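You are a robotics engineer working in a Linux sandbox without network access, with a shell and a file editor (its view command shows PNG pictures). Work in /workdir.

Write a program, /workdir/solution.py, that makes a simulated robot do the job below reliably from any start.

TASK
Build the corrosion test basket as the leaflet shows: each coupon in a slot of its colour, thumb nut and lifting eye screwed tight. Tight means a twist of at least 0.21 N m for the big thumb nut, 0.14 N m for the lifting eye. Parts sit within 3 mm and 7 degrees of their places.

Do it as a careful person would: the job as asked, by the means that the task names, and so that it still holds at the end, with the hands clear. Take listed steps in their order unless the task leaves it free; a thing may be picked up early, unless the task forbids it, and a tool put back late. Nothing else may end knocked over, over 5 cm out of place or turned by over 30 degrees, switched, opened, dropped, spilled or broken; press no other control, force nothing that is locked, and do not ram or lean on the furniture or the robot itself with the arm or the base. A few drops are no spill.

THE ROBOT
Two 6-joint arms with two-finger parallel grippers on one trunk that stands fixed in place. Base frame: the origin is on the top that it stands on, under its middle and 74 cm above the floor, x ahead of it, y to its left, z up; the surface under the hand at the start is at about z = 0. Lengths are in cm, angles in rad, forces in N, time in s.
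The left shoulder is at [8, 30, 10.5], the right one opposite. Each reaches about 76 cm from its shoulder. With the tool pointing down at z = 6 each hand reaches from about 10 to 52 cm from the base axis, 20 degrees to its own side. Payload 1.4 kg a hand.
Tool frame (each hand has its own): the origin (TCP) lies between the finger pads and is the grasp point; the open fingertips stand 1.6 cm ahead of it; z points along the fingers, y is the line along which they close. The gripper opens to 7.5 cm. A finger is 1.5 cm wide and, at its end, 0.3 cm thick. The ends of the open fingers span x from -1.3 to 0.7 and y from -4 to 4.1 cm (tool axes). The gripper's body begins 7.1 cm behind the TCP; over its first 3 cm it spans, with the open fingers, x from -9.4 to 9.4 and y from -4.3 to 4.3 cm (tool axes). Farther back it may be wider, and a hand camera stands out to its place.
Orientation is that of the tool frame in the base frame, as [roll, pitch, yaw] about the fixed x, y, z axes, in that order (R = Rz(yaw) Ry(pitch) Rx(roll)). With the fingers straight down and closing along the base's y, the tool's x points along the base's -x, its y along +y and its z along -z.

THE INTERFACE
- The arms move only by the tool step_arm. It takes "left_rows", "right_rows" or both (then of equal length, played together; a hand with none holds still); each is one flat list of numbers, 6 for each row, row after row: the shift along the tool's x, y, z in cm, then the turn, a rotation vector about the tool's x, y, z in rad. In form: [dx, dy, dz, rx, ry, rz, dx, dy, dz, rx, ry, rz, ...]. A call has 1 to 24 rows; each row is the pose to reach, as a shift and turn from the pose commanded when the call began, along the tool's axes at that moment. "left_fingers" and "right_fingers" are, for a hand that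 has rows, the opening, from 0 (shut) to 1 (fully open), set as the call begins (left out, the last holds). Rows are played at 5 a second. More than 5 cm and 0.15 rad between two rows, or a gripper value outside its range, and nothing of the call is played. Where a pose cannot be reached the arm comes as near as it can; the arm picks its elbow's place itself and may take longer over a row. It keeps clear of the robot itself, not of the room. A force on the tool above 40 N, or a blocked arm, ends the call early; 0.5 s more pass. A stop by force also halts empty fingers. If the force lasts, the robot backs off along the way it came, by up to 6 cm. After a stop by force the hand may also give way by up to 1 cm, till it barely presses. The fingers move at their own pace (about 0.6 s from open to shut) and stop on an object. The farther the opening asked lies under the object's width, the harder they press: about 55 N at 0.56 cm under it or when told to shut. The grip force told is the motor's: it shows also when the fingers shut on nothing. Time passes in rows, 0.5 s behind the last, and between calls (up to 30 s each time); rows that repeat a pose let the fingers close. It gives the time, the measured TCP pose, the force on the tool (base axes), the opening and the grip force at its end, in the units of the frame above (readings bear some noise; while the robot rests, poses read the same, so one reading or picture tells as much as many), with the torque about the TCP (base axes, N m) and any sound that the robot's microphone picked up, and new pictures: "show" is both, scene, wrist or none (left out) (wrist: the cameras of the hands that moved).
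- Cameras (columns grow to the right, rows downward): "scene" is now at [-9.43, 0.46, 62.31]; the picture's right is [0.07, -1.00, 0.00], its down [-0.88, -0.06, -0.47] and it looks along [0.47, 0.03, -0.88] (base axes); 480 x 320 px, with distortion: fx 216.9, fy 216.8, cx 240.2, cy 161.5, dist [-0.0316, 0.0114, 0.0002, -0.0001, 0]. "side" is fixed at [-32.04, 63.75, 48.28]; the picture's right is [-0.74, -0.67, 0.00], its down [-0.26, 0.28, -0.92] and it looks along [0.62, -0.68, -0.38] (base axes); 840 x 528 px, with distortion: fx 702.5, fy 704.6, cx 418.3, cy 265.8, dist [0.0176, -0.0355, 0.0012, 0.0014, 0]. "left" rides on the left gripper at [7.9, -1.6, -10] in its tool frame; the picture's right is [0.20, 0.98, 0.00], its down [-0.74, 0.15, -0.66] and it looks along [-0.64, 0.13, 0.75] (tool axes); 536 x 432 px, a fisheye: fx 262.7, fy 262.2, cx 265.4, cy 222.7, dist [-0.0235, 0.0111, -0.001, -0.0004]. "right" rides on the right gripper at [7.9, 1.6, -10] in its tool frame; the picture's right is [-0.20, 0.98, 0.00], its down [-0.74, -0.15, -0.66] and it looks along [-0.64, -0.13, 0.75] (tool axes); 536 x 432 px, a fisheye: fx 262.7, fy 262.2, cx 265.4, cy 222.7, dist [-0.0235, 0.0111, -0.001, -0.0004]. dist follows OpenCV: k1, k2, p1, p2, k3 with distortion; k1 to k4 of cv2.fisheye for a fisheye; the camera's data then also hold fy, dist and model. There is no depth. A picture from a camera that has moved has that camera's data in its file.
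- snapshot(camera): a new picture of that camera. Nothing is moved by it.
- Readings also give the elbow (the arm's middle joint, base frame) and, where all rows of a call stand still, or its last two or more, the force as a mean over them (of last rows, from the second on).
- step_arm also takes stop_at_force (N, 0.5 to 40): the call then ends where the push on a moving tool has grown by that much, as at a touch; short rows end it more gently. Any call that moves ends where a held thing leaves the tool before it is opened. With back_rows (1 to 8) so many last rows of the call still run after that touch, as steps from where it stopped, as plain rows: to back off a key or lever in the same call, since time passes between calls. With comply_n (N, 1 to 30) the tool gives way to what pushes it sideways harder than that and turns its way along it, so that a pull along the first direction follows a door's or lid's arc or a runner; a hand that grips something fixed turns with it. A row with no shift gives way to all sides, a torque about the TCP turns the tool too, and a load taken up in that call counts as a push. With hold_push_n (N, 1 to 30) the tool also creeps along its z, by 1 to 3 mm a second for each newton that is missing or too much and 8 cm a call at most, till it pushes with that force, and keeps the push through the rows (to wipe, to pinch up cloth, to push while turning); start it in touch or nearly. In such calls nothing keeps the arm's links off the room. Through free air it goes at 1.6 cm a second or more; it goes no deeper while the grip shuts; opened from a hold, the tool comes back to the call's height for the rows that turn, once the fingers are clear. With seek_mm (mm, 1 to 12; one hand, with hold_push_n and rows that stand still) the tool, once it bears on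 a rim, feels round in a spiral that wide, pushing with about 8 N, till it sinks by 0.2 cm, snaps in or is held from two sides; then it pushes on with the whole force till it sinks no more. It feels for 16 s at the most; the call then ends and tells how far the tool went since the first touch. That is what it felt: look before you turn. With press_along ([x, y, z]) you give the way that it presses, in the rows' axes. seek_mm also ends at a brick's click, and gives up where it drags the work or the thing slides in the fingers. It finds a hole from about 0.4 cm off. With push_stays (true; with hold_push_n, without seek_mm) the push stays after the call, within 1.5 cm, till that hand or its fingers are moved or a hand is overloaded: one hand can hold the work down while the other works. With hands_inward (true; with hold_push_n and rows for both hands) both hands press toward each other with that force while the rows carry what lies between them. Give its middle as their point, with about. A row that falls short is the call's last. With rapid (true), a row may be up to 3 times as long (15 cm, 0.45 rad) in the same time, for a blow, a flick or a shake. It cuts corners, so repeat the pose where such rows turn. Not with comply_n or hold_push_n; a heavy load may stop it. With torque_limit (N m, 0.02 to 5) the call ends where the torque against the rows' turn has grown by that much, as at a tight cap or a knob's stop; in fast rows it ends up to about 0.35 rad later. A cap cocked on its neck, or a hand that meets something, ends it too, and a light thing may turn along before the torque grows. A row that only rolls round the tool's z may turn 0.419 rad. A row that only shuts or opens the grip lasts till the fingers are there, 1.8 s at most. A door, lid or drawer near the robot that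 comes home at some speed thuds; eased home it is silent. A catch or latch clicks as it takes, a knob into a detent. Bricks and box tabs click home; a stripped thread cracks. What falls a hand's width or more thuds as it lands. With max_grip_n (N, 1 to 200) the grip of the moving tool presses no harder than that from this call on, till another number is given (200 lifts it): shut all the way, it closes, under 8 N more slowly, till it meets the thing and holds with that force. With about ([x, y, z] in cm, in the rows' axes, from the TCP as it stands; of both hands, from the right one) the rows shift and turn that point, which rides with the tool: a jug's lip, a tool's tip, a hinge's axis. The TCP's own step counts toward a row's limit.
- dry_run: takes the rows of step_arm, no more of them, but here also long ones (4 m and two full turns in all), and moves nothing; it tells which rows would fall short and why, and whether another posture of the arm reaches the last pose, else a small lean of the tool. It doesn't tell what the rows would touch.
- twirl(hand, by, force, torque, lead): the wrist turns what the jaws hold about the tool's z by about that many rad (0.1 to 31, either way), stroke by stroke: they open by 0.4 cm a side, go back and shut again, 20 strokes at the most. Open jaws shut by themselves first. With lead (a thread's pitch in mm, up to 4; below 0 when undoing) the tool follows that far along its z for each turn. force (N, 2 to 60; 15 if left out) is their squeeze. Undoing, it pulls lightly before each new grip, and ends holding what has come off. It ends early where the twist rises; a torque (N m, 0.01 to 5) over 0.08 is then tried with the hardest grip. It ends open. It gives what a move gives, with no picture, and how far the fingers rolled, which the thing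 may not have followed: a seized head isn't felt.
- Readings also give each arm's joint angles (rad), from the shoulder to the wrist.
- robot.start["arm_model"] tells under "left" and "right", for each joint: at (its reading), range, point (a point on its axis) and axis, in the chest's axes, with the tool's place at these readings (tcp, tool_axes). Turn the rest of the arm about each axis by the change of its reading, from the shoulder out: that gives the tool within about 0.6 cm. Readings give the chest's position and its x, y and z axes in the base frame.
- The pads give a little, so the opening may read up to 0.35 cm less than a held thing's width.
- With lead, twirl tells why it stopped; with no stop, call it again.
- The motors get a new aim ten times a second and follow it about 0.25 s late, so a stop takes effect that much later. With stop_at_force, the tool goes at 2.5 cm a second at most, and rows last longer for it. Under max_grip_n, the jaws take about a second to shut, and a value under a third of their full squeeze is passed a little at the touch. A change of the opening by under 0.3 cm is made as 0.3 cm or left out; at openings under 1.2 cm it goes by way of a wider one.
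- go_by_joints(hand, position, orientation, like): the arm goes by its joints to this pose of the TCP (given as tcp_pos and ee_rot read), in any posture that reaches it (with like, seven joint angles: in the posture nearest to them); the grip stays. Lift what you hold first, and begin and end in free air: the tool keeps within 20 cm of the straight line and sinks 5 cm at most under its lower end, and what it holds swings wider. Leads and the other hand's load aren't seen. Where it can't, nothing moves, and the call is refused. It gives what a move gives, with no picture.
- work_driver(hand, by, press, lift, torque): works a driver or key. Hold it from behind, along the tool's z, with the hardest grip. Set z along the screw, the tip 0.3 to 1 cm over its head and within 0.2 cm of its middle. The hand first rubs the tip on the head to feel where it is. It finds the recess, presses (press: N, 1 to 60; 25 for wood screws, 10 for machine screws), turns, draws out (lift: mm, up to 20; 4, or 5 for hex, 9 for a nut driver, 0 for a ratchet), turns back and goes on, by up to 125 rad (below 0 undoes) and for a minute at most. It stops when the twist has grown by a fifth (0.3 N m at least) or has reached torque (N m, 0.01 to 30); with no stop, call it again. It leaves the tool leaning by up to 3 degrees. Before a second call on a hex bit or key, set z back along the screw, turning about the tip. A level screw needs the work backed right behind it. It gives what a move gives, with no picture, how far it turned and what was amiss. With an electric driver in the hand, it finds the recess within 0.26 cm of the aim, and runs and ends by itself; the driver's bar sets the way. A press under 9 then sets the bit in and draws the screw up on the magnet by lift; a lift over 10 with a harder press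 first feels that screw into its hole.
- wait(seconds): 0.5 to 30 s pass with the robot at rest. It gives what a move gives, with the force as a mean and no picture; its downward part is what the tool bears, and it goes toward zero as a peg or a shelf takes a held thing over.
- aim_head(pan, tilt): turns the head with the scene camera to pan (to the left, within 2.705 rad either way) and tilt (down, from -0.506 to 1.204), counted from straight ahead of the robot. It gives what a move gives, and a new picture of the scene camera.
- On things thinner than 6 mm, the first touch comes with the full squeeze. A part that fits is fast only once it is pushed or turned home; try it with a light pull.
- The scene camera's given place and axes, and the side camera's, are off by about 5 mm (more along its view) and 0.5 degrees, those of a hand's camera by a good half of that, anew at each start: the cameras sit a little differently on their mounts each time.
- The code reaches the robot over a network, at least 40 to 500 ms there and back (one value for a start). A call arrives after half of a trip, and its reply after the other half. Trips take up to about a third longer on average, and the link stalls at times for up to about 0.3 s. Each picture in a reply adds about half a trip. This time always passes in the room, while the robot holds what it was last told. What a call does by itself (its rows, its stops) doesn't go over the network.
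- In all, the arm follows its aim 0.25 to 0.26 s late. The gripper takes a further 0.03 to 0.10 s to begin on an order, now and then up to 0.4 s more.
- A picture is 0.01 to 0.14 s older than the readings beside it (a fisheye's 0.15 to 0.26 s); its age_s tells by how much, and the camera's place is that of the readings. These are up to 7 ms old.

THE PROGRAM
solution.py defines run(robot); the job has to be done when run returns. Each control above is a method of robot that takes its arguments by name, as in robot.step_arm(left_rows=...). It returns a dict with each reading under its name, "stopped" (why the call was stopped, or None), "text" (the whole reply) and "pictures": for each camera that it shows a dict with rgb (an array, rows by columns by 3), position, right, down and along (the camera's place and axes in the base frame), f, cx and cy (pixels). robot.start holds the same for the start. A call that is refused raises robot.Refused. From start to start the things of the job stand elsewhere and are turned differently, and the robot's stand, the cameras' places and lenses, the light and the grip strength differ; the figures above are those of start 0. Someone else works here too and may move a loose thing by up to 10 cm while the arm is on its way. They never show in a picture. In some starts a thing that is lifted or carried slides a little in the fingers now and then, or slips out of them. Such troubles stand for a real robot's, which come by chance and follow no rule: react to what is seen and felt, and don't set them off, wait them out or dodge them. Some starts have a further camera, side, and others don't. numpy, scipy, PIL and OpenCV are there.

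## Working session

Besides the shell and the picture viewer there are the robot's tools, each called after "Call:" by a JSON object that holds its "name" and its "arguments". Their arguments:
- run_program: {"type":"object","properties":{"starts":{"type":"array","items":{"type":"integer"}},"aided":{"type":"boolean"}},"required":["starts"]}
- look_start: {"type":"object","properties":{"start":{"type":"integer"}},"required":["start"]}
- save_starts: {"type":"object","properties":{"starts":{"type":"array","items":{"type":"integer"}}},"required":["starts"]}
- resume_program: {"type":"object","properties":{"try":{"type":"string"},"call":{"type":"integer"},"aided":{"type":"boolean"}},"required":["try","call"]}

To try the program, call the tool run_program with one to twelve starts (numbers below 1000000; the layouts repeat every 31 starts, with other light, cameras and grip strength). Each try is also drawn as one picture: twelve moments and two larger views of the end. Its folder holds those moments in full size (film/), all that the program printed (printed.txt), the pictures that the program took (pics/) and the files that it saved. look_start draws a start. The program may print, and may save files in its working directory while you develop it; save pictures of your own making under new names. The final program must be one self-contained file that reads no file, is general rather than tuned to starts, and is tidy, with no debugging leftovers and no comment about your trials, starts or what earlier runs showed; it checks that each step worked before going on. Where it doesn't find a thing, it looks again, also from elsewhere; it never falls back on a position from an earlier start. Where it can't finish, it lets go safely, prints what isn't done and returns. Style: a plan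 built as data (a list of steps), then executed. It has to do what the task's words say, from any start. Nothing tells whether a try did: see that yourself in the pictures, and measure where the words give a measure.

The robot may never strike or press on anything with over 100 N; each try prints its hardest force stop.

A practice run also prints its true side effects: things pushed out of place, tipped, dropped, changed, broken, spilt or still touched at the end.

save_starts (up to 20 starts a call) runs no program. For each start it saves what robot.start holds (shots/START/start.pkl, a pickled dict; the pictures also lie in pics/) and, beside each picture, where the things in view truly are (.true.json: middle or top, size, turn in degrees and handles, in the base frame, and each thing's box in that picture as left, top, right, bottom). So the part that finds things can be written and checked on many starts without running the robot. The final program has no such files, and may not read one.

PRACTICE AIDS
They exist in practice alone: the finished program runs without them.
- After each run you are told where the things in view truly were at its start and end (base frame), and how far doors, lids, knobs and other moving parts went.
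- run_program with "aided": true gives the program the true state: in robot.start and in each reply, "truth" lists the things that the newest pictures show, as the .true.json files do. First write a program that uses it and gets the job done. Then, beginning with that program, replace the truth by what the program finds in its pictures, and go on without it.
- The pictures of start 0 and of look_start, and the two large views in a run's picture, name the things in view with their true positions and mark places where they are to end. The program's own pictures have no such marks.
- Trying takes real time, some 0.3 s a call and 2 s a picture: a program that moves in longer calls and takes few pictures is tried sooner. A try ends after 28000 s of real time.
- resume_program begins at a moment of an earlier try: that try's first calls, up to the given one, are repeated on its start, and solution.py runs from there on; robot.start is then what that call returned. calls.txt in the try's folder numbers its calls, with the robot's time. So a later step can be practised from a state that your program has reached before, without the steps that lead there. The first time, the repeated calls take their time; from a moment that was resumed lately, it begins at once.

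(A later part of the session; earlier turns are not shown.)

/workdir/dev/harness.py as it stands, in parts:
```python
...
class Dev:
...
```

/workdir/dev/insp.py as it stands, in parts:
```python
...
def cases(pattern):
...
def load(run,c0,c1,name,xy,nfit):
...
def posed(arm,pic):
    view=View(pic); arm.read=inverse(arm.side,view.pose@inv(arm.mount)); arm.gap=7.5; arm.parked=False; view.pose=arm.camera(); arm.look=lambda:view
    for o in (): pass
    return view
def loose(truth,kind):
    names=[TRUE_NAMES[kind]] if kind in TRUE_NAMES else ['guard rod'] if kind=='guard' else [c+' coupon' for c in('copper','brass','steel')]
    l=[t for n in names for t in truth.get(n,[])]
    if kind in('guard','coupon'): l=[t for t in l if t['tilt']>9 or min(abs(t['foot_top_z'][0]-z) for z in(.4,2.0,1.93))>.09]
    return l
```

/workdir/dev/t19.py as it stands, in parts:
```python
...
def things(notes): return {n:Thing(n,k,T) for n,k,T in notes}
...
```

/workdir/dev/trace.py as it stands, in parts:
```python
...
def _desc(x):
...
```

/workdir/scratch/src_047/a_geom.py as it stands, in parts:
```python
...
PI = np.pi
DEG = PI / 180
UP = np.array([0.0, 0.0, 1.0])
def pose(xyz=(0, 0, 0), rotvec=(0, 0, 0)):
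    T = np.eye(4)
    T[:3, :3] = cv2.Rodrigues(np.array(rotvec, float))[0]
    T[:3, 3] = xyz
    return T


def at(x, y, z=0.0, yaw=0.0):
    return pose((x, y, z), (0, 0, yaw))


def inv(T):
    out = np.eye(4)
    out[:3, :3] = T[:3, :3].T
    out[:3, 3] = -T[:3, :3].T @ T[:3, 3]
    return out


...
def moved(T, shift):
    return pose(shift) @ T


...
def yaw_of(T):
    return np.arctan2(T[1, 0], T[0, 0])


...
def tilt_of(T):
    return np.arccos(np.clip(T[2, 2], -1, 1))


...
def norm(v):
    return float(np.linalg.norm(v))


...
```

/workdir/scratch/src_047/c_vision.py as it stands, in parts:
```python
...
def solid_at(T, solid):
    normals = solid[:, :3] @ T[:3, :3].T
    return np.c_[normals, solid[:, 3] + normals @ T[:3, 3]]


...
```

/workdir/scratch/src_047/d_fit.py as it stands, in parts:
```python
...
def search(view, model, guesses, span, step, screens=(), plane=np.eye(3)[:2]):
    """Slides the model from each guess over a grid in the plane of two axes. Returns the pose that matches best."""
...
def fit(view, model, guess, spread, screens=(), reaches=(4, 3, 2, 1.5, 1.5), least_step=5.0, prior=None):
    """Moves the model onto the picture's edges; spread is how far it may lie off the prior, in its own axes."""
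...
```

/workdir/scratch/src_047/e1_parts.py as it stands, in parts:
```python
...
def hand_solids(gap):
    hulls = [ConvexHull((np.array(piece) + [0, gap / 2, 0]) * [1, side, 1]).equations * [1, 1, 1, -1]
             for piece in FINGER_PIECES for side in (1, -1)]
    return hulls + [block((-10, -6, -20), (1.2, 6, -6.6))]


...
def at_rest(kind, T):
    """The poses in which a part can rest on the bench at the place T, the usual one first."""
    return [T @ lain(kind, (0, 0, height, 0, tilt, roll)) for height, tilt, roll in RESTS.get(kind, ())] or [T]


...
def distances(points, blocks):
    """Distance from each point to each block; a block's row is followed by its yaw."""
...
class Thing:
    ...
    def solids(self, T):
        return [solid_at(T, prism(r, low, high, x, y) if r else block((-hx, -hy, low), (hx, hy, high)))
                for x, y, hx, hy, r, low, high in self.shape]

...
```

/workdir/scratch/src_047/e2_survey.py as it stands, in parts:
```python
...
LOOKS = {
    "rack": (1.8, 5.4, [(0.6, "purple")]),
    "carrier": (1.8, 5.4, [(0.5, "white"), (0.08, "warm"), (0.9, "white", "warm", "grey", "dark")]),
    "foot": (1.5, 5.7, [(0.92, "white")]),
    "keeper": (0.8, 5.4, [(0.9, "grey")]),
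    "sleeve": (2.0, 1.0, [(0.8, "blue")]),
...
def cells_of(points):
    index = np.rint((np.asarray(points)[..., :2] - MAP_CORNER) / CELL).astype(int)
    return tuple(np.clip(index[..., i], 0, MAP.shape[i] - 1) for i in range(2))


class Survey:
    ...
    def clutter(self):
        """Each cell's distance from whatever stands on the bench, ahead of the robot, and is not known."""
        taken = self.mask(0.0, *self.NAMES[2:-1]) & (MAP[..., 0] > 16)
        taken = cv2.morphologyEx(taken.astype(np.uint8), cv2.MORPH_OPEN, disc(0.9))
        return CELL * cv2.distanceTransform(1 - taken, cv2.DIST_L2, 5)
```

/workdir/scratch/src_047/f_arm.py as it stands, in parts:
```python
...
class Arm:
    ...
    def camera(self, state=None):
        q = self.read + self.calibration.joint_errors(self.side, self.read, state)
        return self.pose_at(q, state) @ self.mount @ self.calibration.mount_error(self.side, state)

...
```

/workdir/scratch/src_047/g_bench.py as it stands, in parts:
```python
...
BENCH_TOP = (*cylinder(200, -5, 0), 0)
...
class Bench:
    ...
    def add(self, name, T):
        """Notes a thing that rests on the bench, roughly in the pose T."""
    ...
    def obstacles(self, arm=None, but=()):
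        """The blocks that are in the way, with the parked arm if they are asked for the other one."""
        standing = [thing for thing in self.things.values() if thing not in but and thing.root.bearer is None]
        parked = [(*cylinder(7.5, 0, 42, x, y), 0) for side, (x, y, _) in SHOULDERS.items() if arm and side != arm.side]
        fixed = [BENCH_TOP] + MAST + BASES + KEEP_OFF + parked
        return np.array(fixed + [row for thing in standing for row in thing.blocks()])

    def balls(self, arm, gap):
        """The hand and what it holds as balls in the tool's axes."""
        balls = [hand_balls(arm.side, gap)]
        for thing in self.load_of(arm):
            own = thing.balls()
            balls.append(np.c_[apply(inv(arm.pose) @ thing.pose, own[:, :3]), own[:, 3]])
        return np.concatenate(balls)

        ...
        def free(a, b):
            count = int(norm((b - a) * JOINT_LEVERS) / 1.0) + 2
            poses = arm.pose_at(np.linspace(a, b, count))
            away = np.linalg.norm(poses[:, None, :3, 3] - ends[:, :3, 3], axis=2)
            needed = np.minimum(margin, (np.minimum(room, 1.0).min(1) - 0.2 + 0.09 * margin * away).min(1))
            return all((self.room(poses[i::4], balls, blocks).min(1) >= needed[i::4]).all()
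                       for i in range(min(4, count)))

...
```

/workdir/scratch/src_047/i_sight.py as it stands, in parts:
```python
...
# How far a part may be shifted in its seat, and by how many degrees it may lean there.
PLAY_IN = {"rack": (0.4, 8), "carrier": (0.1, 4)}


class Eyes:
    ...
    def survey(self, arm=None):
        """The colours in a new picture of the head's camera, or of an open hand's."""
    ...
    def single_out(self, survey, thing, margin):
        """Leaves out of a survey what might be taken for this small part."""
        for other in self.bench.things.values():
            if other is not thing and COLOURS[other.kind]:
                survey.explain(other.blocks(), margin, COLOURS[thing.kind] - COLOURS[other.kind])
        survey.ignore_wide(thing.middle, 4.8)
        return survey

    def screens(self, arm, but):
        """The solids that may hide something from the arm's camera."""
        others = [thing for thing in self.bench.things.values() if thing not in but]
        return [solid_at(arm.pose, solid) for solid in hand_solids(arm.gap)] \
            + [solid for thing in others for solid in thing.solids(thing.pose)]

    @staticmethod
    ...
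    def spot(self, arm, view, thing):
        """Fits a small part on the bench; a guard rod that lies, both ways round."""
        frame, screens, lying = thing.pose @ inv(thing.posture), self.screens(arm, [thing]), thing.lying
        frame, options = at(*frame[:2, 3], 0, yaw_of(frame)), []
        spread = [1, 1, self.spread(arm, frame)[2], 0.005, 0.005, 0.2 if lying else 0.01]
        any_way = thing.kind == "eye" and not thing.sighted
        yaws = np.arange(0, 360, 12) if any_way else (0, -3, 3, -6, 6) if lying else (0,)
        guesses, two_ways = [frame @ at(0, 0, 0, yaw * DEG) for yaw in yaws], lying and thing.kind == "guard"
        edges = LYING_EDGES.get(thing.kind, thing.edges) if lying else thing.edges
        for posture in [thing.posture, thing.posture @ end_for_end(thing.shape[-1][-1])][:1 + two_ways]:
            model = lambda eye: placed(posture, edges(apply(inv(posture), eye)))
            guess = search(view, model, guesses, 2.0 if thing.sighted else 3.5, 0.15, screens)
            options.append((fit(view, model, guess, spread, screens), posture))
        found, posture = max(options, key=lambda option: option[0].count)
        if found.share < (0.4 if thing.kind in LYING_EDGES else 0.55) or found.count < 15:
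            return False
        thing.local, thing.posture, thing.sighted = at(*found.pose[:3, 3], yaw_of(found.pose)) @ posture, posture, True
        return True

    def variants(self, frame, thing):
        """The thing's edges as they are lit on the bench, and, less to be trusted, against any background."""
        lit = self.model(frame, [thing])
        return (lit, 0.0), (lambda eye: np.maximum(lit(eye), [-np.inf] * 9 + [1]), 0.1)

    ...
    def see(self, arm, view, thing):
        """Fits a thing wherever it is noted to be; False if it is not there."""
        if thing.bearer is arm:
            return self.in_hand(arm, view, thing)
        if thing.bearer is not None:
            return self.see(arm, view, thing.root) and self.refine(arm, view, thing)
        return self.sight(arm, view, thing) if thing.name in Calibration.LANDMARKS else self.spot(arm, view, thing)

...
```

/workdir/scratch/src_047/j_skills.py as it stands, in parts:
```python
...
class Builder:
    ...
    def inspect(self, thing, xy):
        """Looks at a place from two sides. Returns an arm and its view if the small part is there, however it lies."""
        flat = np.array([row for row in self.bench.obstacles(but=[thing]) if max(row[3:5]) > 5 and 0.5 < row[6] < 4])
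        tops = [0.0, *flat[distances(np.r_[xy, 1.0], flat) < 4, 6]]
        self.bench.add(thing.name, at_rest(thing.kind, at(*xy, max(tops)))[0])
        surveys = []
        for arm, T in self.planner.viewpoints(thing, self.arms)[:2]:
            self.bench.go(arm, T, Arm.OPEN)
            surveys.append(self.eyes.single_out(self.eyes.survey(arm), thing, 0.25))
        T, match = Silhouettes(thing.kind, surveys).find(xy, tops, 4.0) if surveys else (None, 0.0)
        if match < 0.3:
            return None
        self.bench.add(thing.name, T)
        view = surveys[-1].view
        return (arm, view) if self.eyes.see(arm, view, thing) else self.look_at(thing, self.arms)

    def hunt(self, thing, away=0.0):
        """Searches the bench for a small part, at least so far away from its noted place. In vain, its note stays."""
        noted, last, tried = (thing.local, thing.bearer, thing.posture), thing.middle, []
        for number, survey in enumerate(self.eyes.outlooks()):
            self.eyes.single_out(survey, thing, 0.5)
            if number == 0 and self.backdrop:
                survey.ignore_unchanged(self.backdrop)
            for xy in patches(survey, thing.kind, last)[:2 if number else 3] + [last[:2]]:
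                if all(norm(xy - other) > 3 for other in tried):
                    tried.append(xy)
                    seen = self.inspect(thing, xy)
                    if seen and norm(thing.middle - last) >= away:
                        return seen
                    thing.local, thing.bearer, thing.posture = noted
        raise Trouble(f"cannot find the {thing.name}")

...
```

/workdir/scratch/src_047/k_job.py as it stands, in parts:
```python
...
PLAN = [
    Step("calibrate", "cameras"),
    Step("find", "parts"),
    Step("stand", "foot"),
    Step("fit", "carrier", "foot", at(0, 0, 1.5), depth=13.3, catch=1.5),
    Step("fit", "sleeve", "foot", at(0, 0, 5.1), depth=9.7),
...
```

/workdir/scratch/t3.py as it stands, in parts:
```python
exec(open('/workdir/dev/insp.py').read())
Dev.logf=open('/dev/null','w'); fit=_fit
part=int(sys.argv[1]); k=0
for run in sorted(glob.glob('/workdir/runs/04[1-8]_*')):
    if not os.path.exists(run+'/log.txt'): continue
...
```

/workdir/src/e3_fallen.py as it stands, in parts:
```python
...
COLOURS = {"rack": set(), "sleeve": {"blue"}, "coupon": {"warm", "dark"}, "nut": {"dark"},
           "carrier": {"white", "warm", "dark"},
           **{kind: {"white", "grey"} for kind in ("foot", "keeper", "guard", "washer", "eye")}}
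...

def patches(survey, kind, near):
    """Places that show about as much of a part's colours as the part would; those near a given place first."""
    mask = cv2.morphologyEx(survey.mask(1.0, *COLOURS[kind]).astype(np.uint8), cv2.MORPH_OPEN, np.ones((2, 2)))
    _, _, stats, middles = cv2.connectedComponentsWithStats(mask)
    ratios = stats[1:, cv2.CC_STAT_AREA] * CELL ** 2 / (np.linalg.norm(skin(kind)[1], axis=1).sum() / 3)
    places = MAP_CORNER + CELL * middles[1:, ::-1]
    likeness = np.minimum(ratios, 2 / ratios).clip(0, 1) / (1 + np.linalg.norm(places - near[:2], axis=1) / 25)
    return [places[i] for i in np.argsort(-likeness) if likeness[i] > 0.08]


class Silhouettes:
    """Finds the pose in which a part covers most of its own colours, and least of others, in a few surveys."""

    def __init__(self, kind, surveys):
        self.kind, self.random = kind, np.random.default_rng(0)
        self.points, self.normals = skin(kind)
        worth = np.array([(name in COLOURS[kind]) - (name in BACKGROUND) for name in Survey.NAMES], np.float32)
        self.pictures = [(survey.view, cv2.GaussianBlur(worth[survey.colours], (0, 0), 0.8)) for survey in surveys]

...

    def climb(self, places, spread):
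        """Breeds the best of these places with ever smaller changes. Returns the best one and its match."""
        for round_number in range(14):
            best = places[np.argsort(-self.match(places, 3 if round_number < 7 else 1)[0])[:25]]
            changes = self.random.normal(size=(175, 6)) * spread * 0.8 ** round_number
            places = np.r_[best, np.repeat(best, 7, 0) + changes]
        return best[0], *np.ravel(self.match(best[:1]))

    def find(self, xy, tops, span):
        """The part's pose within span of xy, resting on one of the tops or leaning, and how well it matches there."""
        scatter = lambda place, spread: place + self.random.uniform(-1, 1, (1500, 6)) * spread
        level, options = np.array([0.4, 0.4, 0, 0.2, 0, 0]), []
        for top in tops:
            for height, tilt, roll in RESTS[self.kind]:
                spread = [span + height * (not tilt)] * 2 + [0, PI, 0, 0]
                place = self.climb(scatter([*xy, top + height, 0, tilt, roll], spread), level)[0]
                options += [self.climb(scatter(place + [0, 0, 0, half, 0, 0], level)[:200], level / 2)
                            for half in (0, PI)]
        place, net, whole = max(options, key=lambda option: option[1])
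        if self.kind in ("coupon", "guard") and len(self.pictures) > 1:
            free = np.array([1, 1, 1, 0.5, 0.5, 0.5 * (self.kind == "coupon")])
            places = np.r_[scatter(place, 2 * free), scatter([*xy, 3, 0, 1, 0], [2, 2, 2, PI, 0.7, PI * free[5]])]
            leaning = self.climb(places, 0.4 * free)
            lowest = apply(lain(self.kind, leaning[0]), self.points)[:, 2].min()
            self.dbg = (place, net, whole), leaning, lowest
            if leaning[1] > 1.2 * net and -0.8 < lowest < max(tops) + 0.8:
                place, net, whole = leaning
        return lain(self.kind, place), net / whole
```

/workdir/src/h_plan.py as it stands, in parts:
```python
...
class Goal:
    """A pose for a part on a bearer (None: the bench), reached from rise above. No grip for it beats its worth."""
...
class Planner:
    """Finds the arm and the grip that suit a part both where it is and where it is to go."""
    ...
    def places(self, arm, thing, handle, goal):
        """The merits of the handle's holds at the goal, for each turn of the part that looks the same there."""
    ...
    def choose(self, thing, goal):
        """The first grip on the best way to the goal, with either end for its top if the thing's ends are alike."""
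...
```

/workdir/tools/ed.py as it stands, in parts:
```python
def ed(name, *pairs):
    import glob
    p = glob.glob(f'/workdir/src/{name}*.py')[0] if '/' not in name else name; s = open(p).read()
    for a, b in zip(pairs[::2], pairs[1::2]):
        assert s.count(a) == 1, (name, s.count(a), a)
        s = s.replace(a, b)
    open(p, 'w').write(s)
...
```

```bash
cd /workdir; cat tools/ed.py; sed -n 1,90p src/a_geom.py | grep -n "^def \|^[A-Z]" ; PYTHONPATH=tools python3 - <<'E'
from ed import *
ed('e3_', '''            self.dbg = (place, net, whole), leaning, lowest
''', '',
'''def patches(survey, kind, near):
    """Places that show about as much of a part's colours as the part would; those near a given place first."""
    mask = cv2.morphologyEx(survey.mask(1.0, *COLOURS[kind]).astype(np.uint8), cv2.MORPH_OPEN, np.ones((2, 2)))
    _, _, stats, middles = cv2.connectedComponentsWithStats(mask)
''', '''def patches(survey, kind, free, near):
    """Free places that show about as much of a part's colours as the part would; those near a given place first."""
    mask = (survey.mask(1.0, *COLOURS[kind]) & free).astype(np.uint8)
    _, _, stats, middles = cv2.connectedComponentsWithStats(cv2.morphologyEx(mask, cv2.MORPH_OPEN, np.ones((2, 2))))
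''',
'''    def __init__(self, kind, surveys):
        self.kind, self.random = kind, np.random.default_rng(0)
''', '''    def __init__(self, kind, surveys, free):
        self.kind, self.free, self.random = kind, free, np.random.default_rng(0)
''',
'''    def climb(self, places, spread):
        """Breeds the best of these places with ever smaller changes. Returns the best one and its match."""
        for round_number in range(14):
            best = places[np.argsort(-self.match(places, 3 if round_number < 7 else 1)[0])[:25]]
''', '''    def climb(self, places, spread, top):
        """Breeds the best free places over a block with ever smaller changes. Returns the best one and its match."""
        for round_number in range(14):
            over = distances(places[:, :3] * [1, 1, 0] + top[6] * UP, top[None])[:, 0] < 0.7
            net = self.match(places, 3 if round_number < 7 else 1)[0]
            best = places[np.argsort(-net - (over & self.free[cells_of(places)]))[:25]]
''',
'''        """The part's pose within span of xy, resting on one of the tops or leaning, and how well it matches there."""
''','''        """The part's pose within span of xy, leaning or resting on a top (the bench first), and how well it matches."""
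''',
'''                place = self.climb(scatter([*xy, top + height, 0, tilt, roll], spread), level)[0]
                options += [self.climb(scatter(place + [0, 0, 0, half, 0, 0], level)[:200], level / 2)
''','''                place = self.climb(scatter([*xy, top[6] + height, 0, tilt, roll], spread), level, top)[0]
                options += [self.climb(scatter(place + [0, 0, 0, half, 0, 0], level)[:200], level / 2, top)
''',
"leaning = self.climb(places, 0.4 * free)", "leaning = self.climb(places, 0.4 * loose, tops[0])",
"free = np.array([1, 1, 1, 0.5,", "loose = np.array([1, 1, 1, 0.5,",
"scatter(place, 2 * free), scatter([*xy, 3, 0, 1, 0], [2, 2, 2, PI, 0.7, PI * free[5]])]", "scatter(place, 2 * loose), scatter([*xy, 3, 0, 1, 0], [2, 2, 2, PI, 0.7, PI * loose[5]])]",
"lowest < max(tops) + 0.8", "lowest < tops[:, 6].max() + 0.8")

ed('g_', '''    def balls(self, arm, gap):
''', '''    def tops(self, thing, xy):
        """The flat blocks on which a small part may rest near this place, the bench top first."""
        flat = np.array([row for row in self.obstacles(but=[thing]) if max(row[3:5]) > 5 and 0.5 < row[6] < 4])
        return np.r_[[BENCH_TOP], flat[distances(np.r_[xy, 1.0], flat) < 4]]

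    def free_for(self, thing):
        """The cells where a small part may be. One that stood on the bench at first may have passed for clutter."""
        return (self.clutter > 1.5) | (thing.kind in LOOKS)

    def balls(self, arm, gap):
''')
ed('i_', '''    def screens(self, arm, but):
        """The solids that may hide something from the arm's camera."""
        others = [thing for thing in self.bench.things.values() if thing not in but]
        return [solid_at(arm.pose, solid) for solid in hand_solids(arm.gap)] \\
            + [solid for thing in others for solid in thing.solids(thing.pose)]
''', '''    def screens(self, arm, but, sunk=0.0):
        """The solids that may hide something from the arm's camera. Sunk a little, they hide nothing that lies on them."""
        others = [thing for thing in self.bench.things.values() if thing not in but]
        return [solid_at(arm.pose, solid) for solid in hand_solids(arm.gap)] \\
            + [solid for thing in others for solid in thing.solids(moved(thing.pose, -sunk * UP))]
''',
'''        frame, screens, lying = thing.pose @ inv(thing.posture), self.screens(arm, [thing]), thing.lying
        frame, options = at(*frame[:2, 3], 0, yaw_of(frame)), []
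''', '''        frame, lying, options = thing.pose @ inv(thing.posture), thing.lying, []
        frame, screens = at(*frame[:2, 3], 0, yaw_of(frame)), self.screens(arm, [thing], SUNK * (thing.kind not in LOOKS))
''',
'''    def variants(self, frame, thing):
''', '''    def find_lean(self, sights, thing):
        """Notes that a coupon leans, if its outline then fits much better. A sight is a view with its screens."""
        def fitted(T, view, screens, turn):
            guess = search(view, thing.edges, [T], 1.2, 0.1, screens)
            return fit(view, thing.edges, guess, [0.6] * 3 + [turn] * 3, screens, (6, 5, 4, 3, 2, 1.5, 1.5))

        found = lambda T: sum(fitted(T, *sight, 0.02).count for sight in sights)
        level = np.cross(thing.pose[:3, 2], UP) / np.sin(tilt_of(thing.pose))
        tipped = [pose(thing.middle, angle * DEG * level) @ pose(-thing.middle) @ thing.pose for angle in (0, -14, 14)]
        best = max((fitted(T, *sight, 0.15).pose for T in tipped for sight in sights), key=found)
        if norm((best - thing.pose)[2, :3]) > 0.1 and found(best) > 1.15 * found(thing.pose):
            self.bench.add(thing.name, best)

    def variants(self, frame, thing):
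''',
'''PLAY_IN = {"rack": (0.4, 8), "carrier": (0.1, 4)}
''', '''PLAY_IN = {"rack": (0.4, 8), "carrier": (0.1, 4)}
SUNK = 0.7
''')
ed('j_', '''        flat = np.array([row for row in self.bench.obstacles(but=[thing]) if max(row[3:5]) > 5 and 0.5 < row[6] < 4])
        tops = [0.0, *flat[distances(np.r_[xy, 1.0], flat) < 4, 6]]
        self.bench.add(thing.name, at_rest(thing.kind, at(*xy, max(tops)))[0])
        surveys = []
''', '''        tops, free, surveys, sights = self.bench.tops(thing, xy), self.bench.free_for(thing), [], []
        self.bench.add(thing.name, at_rest(thing.kind, at(*xy, tops[:, 6].max()))[0])
''',
'''thing, 0.25))
        T, match = Silhouettes(thing.kind, surveys).find(''', '''thing, 0.25))
            sights.append((surveys[-1].view, self.eyes.screens(arm, [thing], SUNK)))
        T, match = Silhouettes(thing.kind, surveys, free).find(''',
'''        self.bench.add(thing.name, T)
        view = surveys[-1].view
        return (arm, view) if self.eyes.see(arm, view, thing) else''', '''        if self.bench.add(thing.name, T).kind == "coupon":
            self.eyes.find_lean(sights, thing)
        view = surveys[-1].view
        return (arm, view) if self.eyes.see(arm, view, thing) else''',
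"patches(survey, thing.kind, last)[:2 if number else 3] + [last[:2]]:", "patches(survey, thing.kind, self.bench.free_for(thing), last)[:2 if number else 3] + [last[:2]]:")
E
cat > scratch/t2.py <<'E'
exec(open('/workdir/dev/insp.py').read())
Dev.logf=open('/dev/null','w'); fit=_fit
kind=sys.argv[1]; done={}
for run,c0,c1,name,xy,nfit,t in cases('04[1-8]_*'):
    if not name.startswith(tuple(kind.split(','))): continue
    key=(run,name,round(xy[0]/1.5),round(xy[1]/1.5))
    if key in done: continue
    done[key]=1
    eyes,thing,shots,truth=load(run,c0,c1,name,xy,nfit)
    l=[u for u in loose(truth,thing.kind) if norm(np.array(u['centre'][:2])-xy)<11]
    if not l and len(sys.argv)<3: continue
    bench=eyes.bench; tops=bench.tops(thing,xy); free=bench.free_for(thing)
    if not l and not free[cells_of(xy)]: continue
    bench.add(name,at_rest(thing.kind,at(*xy,tops[:,6].max()))[0])
    S=[]; sights=[]
    for arm,pic in shots:
        v=posed(arm,pic); S.append(eyes.single_out(eyes.survey(arm),thing,.25)); sights.append((v,eyes.screens(arm,[thing],SUNK)))
    sil=Silhouettes(thing.kind,S,free); T,m=sil.find(xy,tops,4.0)
    d=lambda:f'{thing.middle} t{tilt_of(thing.pose)/DEG:.0f} r{np.arcsin(abs(thing.pose[2,0]))/DEG:.0f}'
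    bench.add(name,T); out=f'{run[-3:]} {c0} {name[:5]} TRUE {[(u["centre"],u["tilt"]) for u in l]} sil {m:.2f} {d()}'
    if m>.3:
        if thing.kind=='coupon':
            eyes.find_lean(sights,thing)
            if norm(thing.pose-T)>1e-6: out+=' LEAN '+d()
        ok=eyes.see(arm,v,thing); out+=f' see {ok} {thing.middle}'
        if ok and l:
            step=next(s for s in PLAN if s.part==name); base=bench.things[step.on]
            for a in bench.arms.values(): a.__dict__.pop('look',None)
            g=Planner(bench).choose(thing,Goal(base.pose@step.seat,base,step.depth+.8)); out+=' '+_desc(g)
    print(out,flush=True)
E
(python3 scratch/t2.py guard all > scratch/g.txt 2>&1 &  python3 scratch/t2.py coupon > scratch/c.txt 2>&1; wait); cat scratch/g.txt scratch/c.txt | cut -c1-230
```

```text
def ed(name, *pairs):
    import glob
    p = glob.glob(f'/workdir/src/{name}*.py')[0] if '/' not in name else name; s = open(p).read()
    for a, b in zip(pairs[::2], pairs[1::2]):
        assert s.count(a) == 1, (name, s.count(a), a)
        s = s.replace(a, b)
    open(p, 'w').write(s)
def cut(name, a, b, new):
    import glob
    p = glob.glob(f'/workdir/src/{name}*.py')[0] if '/' not in name else name; s = open(p).read()
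    i = s.index(a); j = s.index(b, i + 1) if b else len(s)
    open(p, 'w').write(s[:i] + new + s[j:])
3:The job is the list PLAN at the end of this file; a Builder carries out its steps and checks each one. Things are found
15:PI = np.pi
16:DEG = PI / 180
17:UP = np.array([0.0, 0.0, 1.0])
20:def pose(xyz=(0, 0, 0), rotvec=(0, 0, 0)):
27:def at(x, y, z=0.0, yaw=0.0):
31:def inv(T):
38:def apply(T, points):
42:def twist(T):
47:def moved(T, shift):
51:def between(A, B, share):
56:def yaw_of(T):
60:def closing_yaw(T):
65:def tilt_of(T):
69:def wrap(angle, period=2 * PI):
73:def polar(radius, angle, z=0.0):
77:def norm(v):
81:def end_for_end(height):
86:def tool(xyz, yaw, lean=0.0):
199 261 guard TRUE [] sil 0.47 [50.66 19.48  2.8 ] t72 r0 see True [50.62 19.15  2.77]
222 344 guard TRUE [([43.3, 0.5, 0.5], 90)] sil 0.83 [43.53  0.91  0.5 ] t90 r0 see True [43.33  1.01  0.23] grip(1.6 right w1.0 lean -50/50 to carrier)
236 494 guard TRUE [] sil 0.18 [17.65 -7.65  7.35] t0 r0
236 499 guard TRUE [([45.0, -12.8, 5.9], 0)] sil 0.73 [ 45.48 -12.64   5.91] t0 r0 see True [ 45.41 -12.45   5.85] grip(2.3 right w1.0 lean 40/40 to carrier)
236 520 guard TRUE [] sil 0.91 [15.12 27.89  4.05] t0 r0 see False [15.12 27.89  4.05]
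236 527 guard TRUE [] sil 0.88 [23.46 39.75  4.05] t0 r0 see True [24.34 42.31  4.03]
236 636 guard TRUE [] sil 0.71 [24.43 40.03  4.05] t0 r0 see True [23.98 42.02  4.11]
238 283 guard TRUE [([26.6, -44.3, 0.5], 90)] sil 0.72 [ 25.92 -44.82   0.5 ] t90 r0 see True [ 25.62 -44.92   0.24] grip(1.6 right w1.0 lean -90/90 to None)
241 487 guard TRUE [([39.0, -29.5, 0.5], 90)] sil 0.86 [ 38.13 -30.13   0.5 ] t90 r0 see True [ 38.18 -30.43   0.23] grip(2.2 right w1.0 lean -50/50 to rack)
242 579 guard TRUE [([34.0, 3.4, 0.5], 90)] sil 0.81 [33.5   2.65  0.5 ] t90 r0 see True [33.43  2.54  0.37] grip(1.6 right w1.0 lean -57/57 to rack)
243 340 guard TRUE [] sil 0.07 [27.51 12.77  5.55] t0 r0
243 345 guard TRUE [([36.0, -0.7, 5.9], 0)] sil 0.30 [35.97 -1.26  5.81] t0 r0
243 357 guard TRUE [([36.0, -0.7, 5.9], 0)] sil 0.36 [36.02 -1.21  5.81] t0 r0 see True [36.   -0.97  5.84] grip(2.4 left w1.0 lean 20/20 to carrier)
243 367 guard TRUE [] sil 0.24 [47.68  2.46  4.05] t0 r0
243 403 guard TRUE [] sil 0.06 [26.01 10.69  5.55] t0 r0
243 510 guard TRUE [] sil 0.54 [48.91  9.82  4.05] t0 r0 see False [48.91  9.82  4.05]
243 532 guard TRUE [] sil 0.43 [21.2  43.28  4.05] t0 r0 see False [21.2  43.28  4.05]
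244 270 guard TRUE [([26.4, -12.8, 2.3], 90)] sil 0.87 [ 26.77 -12.92   2.26] t90 r0 see True [ 26.5  -13.     2.28] grip(2.1 left w1.0 lean -57/57 to carrier)
245 299 guard TRUE [([36.8, -13.2, 5.9], 0)] sil 0.44 [ 37.59 -13.1    5.82] t0 r0 see True [ 37.43 -13.02   5.82] grip(2.4 right w1.0 lean 10/10 to carrier)
245 306 guard TRUE [([36.8, -13.2, 5.9], 0)] sil 0.57 [ 49.61 -16.17   5.82] t0 r0 see False [ 49.61 -16.17   5.82]
245 322 guard TRUE [] sil 0.17 [-1.7  13.07  4.05] t0 r0
245 339 guard TRUE [] sil 0.28 [ 44.23 -18.49   4.05] t0 r0
245 357 guard TRUE [] sil 0.33 [ 49.55 -38.36   4.05] t0 r0 see False [ 49.55 -38.36   4.05]
245 401 guard TRUE [([36.8, -13.2, 5.9], 0)] sil 0.56 [ 49.52 -16.     5.85] t0 r0 see False [ 49.52 -16.     5.85]
245 475 guard TRUE [] sil 0.27 [ 56.19 -18.2    4.05] t0 r0
245 491 guard TRUE [] sil 0.37 [ 66.05 -32.95   4.05] t0 r0 see False [ 66.05 -32.95   4.05]
245 504 guard TRUE [] sil 0.98 [14.95 36.33  2.18] t56 r0 see False [14.95 36.33  2.18]
245 516 guard TRUE [] sil 0.35 [22.89 21.74  4.05] t0 r0 see False [22.89 21.74  4.05]
245 586 guard TRUE [] sil 0.55 [ 52.67 -40.2    4.05] t0 r0 see False [ 52.67 -40.2    4.05]
245 598 guard TRUE [] sil 0.37 [ 66.11 -33.38   4.05] t0 r0 see False [ 66.11 -33.38   4.05]
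215 197 coupo TRUE [([35.0, -0.5, 1.0], 90)] sil 0.97 [36.07 -0.1   1.  ] t90 r90 see True [36.05 -0.23  1.03] grip(0.6 right w0.3 lean 90/90 to None)
222 225 coupo TRUE [([44.5, 2.7, 1.0], 90)] sil 0.74 [44.36  3.02  1.  ] t90 r90 see True [44.41  2.98  0.9 ] grip(1.6 left w0.3 lean 75/105 to None)
234 211 coupo TRUE [([38.8, -4.7, 0.2], 90)] sil 0.96 [37.63 -5.47  0.15] t90 r0 see True [38.01 -5.58 -0.13] grip(1.8 left w2.0 lean -75/75 to None)
235 230 coupo TRUE [([34.8, -5.9, 0.2], 90)] sil 0.98 [36.04 -5.6   0.15] t90 r0 see True [36.46 -5.58 -0.24] grip(0.0 left w2.0 lean 57/57 to carrier)
235 278 coupo TRUE [([34.8, -5.9, 0.2], 90)] sil 0.99 [36.13 -5.56  0.15] t90 r0 see True [36.53 -5.6  -0.23] grip(0.0 left w2.0 lean 57/57 to carrier)
236 155 coupo TRUE [([23.7, -10.8, 3.0], 76)] sil 0.75 [ 24.17 -10.78   1.92] t90 r0 LEAN [ 24.2  -10.84   2.76] t104 r15 see True [ 24.19 -10.83   2.77] grip(1.3 right w2.0 lean -57/57 to carrier)
237 264 coupo TRUE [([36.6, 2.5, 1.0], 90)] sil 0.74 [35.83  2.38  1.  ] t90 r90 see True [35.95  2.34  0.8 ] grip(2.2 left w0.3 lean -50/50 to carrier)
239 125 coupo TRUE [([24.7, -5.3, 4.7], 37)] sil 0.47 [23.87 -5.53  4.42] t140 r15 see False [23.87 -5.53  4.42]
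239 136 coupo TRUE [([24.7, -5.3, 4.7], 37)] sil 0.49 [23.81 -5.65  4.32] t41 r4 LEAN [23.37 -5.08  5.07] t33 r2 see False [23.37 -5.08  5.07]
239 195 coupo TRUE [([24.7, -5.3, 4.7], 37)] sil 0.45 [23.61 -5.56  4.11] t38 r8 LEAN [23.46 -5.08  4.92] t38 r6 see True [23.65 -5.34  4.91] grip(0.8 left w2.0 lean -50/50 to None)
239 287 coupo TRUE [([24.7, -5.3, 4.7], 37)] sil 0.46 [23.72 -5.51  4.32] t145 r21 LEAN [23.4  -5.61  4.31] t143 r0 see True [23.62 -5.53  4.49] grip(0.8 left w2.0 lean -75/105 to None)
239 334 coupo TRUE [([24.7, -5.3, 4.7], 37)] sil 0.57 [23.51 -5.31  4.35] t146 r10 LEAN [23.62 -5.46  4.42] t142 r4 see True [23.62 -5.46  4.43] grip(0.8 left w2.0 lean 75/105 to None)
240 138 coupo TRUE [([29.4, 5.8, 1.0], 90)] sil 0.98 [29.39  6.04  1.  ] t90 r90 see True [29.45  6.    0.94] grip(1.6 left w0.3 lean 90/90 to None)
241 133 coupo TRUE [([18.6, -13.2, 2.0], 90)] sil 0.95 [ 18.   -13.52   1.88] t90 r0 LEAN [ 18.07 -13.22   1.64] t89 r9 see True [ 18.21 -13.31   1.5 ] grip(0.0 left w2.0 lean 57/57 to carrier)
241 218 coupo TRUE [([18.6, -13.2, 2.0], 90)] sil 0.84 [ 17.89 -13.46   1.95] t90 r0 LEAN [ 17.41 -13.32   1.87] t101 r9 see True [ 17.44 -13.31   1.85] grip(1.0 right w2.0 lean 90/90 to None)
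242 183 coupo TRUE [([23.1, -3.2, 2.9], 75)] sil 0.82 [22.09 -3.76  1.88] t90 r0 LEAN [22.26 -3.39  2.6 ] t103 r6 see True [22.01 -3.88  2.59] grip(1.1 right w2.0 lean -75/75 to None)
242 200 coupo TRUE [([23.1, -3.2, 2.9], 75)] sil 0.79 [22.31 -3.58  2.42] t101 r26 LEAN [22.82 -2.97  2.09] t102 r5 see True [22.37 -3.25  2.47] grip(0.4 right w2.0 lean -65/65 to None)
242 239 coupo TRUE [([23.1, -3.2, 2.9], 75)] sil 0.66 [22.15 -3.48  2.8 ] t90 r90 see False [22.15 -3.48  2.8 ]
242 264 coupo TRUE [([23.1, -3.2, 2.9], 75)] sil 0.82 [22.42 -3.    1.95] t90 r0 LEAN [22.23 -3.22  2.48] t101 r6 see True [22.38 -3.21  2.42] grip(1.8 right w2.0 lean -65/65 to None)
242 312 coupo TRUE [([23.1, -3.2, 2.9], 75)] sil 0.66 [22.16 -3.47  2.8 ] t90 r90 LEAN [22.04 -3.84  2.68] t101 r74 see False [22.04 -3.84  2.68]
243 183 coupo TRUE [([29.6, 0.4, 2.0], 90)] sil 0.81 [29.86  0.02  1.84] t90 r0 see True [29.77 -0.17  2.11] grip(1.5 left w2.0 lean 75/105 to None)
245 175 coupo TRUE [([32.0, -4.2, 1.0], 90)] sil 0.80 [32.68 -4.15  1.  ] t90 r90 see True [32.38 -4.08  1.19] grip(2.2 left w0.3 lean -50/50 to carrier)
```

```bash
cd /workdir && ls src tools dev scratch | head -150 && wc -l src/* && cat tools/build.sh && diff -rq src scratch/src_047
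```

```text
dev:
ba.py
ba2.py
base.py
c1.py
d0.py
d1.py
d2.py
d3.py
d4.py
d5.py
d6.py
e1.py
e2.py
e3.py
e4.py
e5.py
e6.py
e7.py
e8.py
harness.py
insp.py
lib.py
map.py
off.py
p1.py
p2.py
p3.py
p4.py
p5.py
p6.py
r1.py
r2.py
r3.py
r4.py
r5.py
res.py
s1.py
s2.py
s3.py
slip.py
stats.py
t1.py
t10.py
t11.py
t12.py
t13.py
t14.py
t15.py
t16.py
t17.py
t18.py
t19.py
t2.py
t20.py
t21.py
t3.py
t4.py
t5.py
t6.py
t7.py
t8.py
t9.py
trace.py
v1.py
views.py
viz.py
x.py

scratch:
a.png
b.png
b_014_right.png
b_021_left.png
b_024_left.png
b_028_start29.png
b_029_start91.png
b_031_right.png
b_033_start119.png
basefits.pkl
c.txt
cal.pkl
cal_037_start130.pkl
cal_037_start133.pkl
cal_037_start135.pkl
cal_037_start136.pkl
cal_037_start140.pkl
cal_037_start141.pkl
cal_037_start142.pkl
cal_037_start143.pkl
cal_038_start139.pkl
cal_038_start147.pkl
cal_038_start148.pkl
cal_038_start149.pkl
cal_038_start150.pkl
cal_038_start151.pkl
cal_038_start152.pkl
cal_038_start153.pkl
cal_038_start154.pkl
cal_038_start155.pkl
cal_038_start156.pkl
cal_038_start157.pkl
e.py
e1.py
e2.py
e3.py
e4.py
e5.py
e6.py
e7.py
feat_039_start151.pkl
feat_039_start158.pkl
feat_039_start159.pkl
feat_039_start160.pkl
feat_039_start161.pkl
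feat_039_start162.pkl
feat_039_start163.pkl
feat_039_start164.pkl
feat_039_start165.pkl
feat_039_start166.pkl
feat_039_start167.pkl
feat_039_start168.pkl
feat_040_start169.pkl
feat_040_start170.pkl
feat_040_start171.pkl
feat_040_start172.pkl
feat_040_start173.pkl
feat_040_start174.pkl
feat_040_start175.pkl
feat_040_start176.pkl
feat_040_start177.pkl
feat_040_start178.pkl
feat_040_start179.pkl
feat_040_start180.pkl
g.txt
home.py
hunts.pkl
ih29.pkl
ih30.pkl
insp.txt
k5.py
keep.npy
keep.py
keep2.py
keep3.py
keep4.py
m.png
mast.py
mast2.py
new_in_hand_eye.txt
    90 src/a_geom.py
    83 src/b_kin.py
   162 src/c_vision.py
    65 src/d_fit.py
   295 src/e1_parts.py
   134 src/e2_survey.py
    84 src/e3_fallen.py
   221 src/f_arm.py
   201 src/g_bench.py
   346 src/h_plan.py
   237 src/i_sight.py
   465 src/j_skills.py
    45 src/k_job.py
  2428 total
#!/bin/bash
# build.sh [dev files...]
cd /workdir; python3 - <<'PY'
import glob
open('solution.py', 'w').write('\n\n\n'.join(open(p).read().strip('\n') for p in sorted(glob.glob('src/*.py'))) + '\n')
PY
if [ $# -gt 0 ]; then cat dev/harness.py "$@" >> solution.py; fi
python3 -c "import ast;ast.parse(open('/workdir/solution.py').read())"
Files src/e3_fallen.py and scratch/src_047/e3_fallen.py differ
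Files src/g_bench.py and scratch/src_047/g_bench.py differ
Files src/h_plan.py and scratch/src_047/h_plan.py differ
Files src/i_sight.py and scratch/src_047/i_sight.py differ
Files src/j_skills.py and scratch/src_047/j_skills.py differ
```

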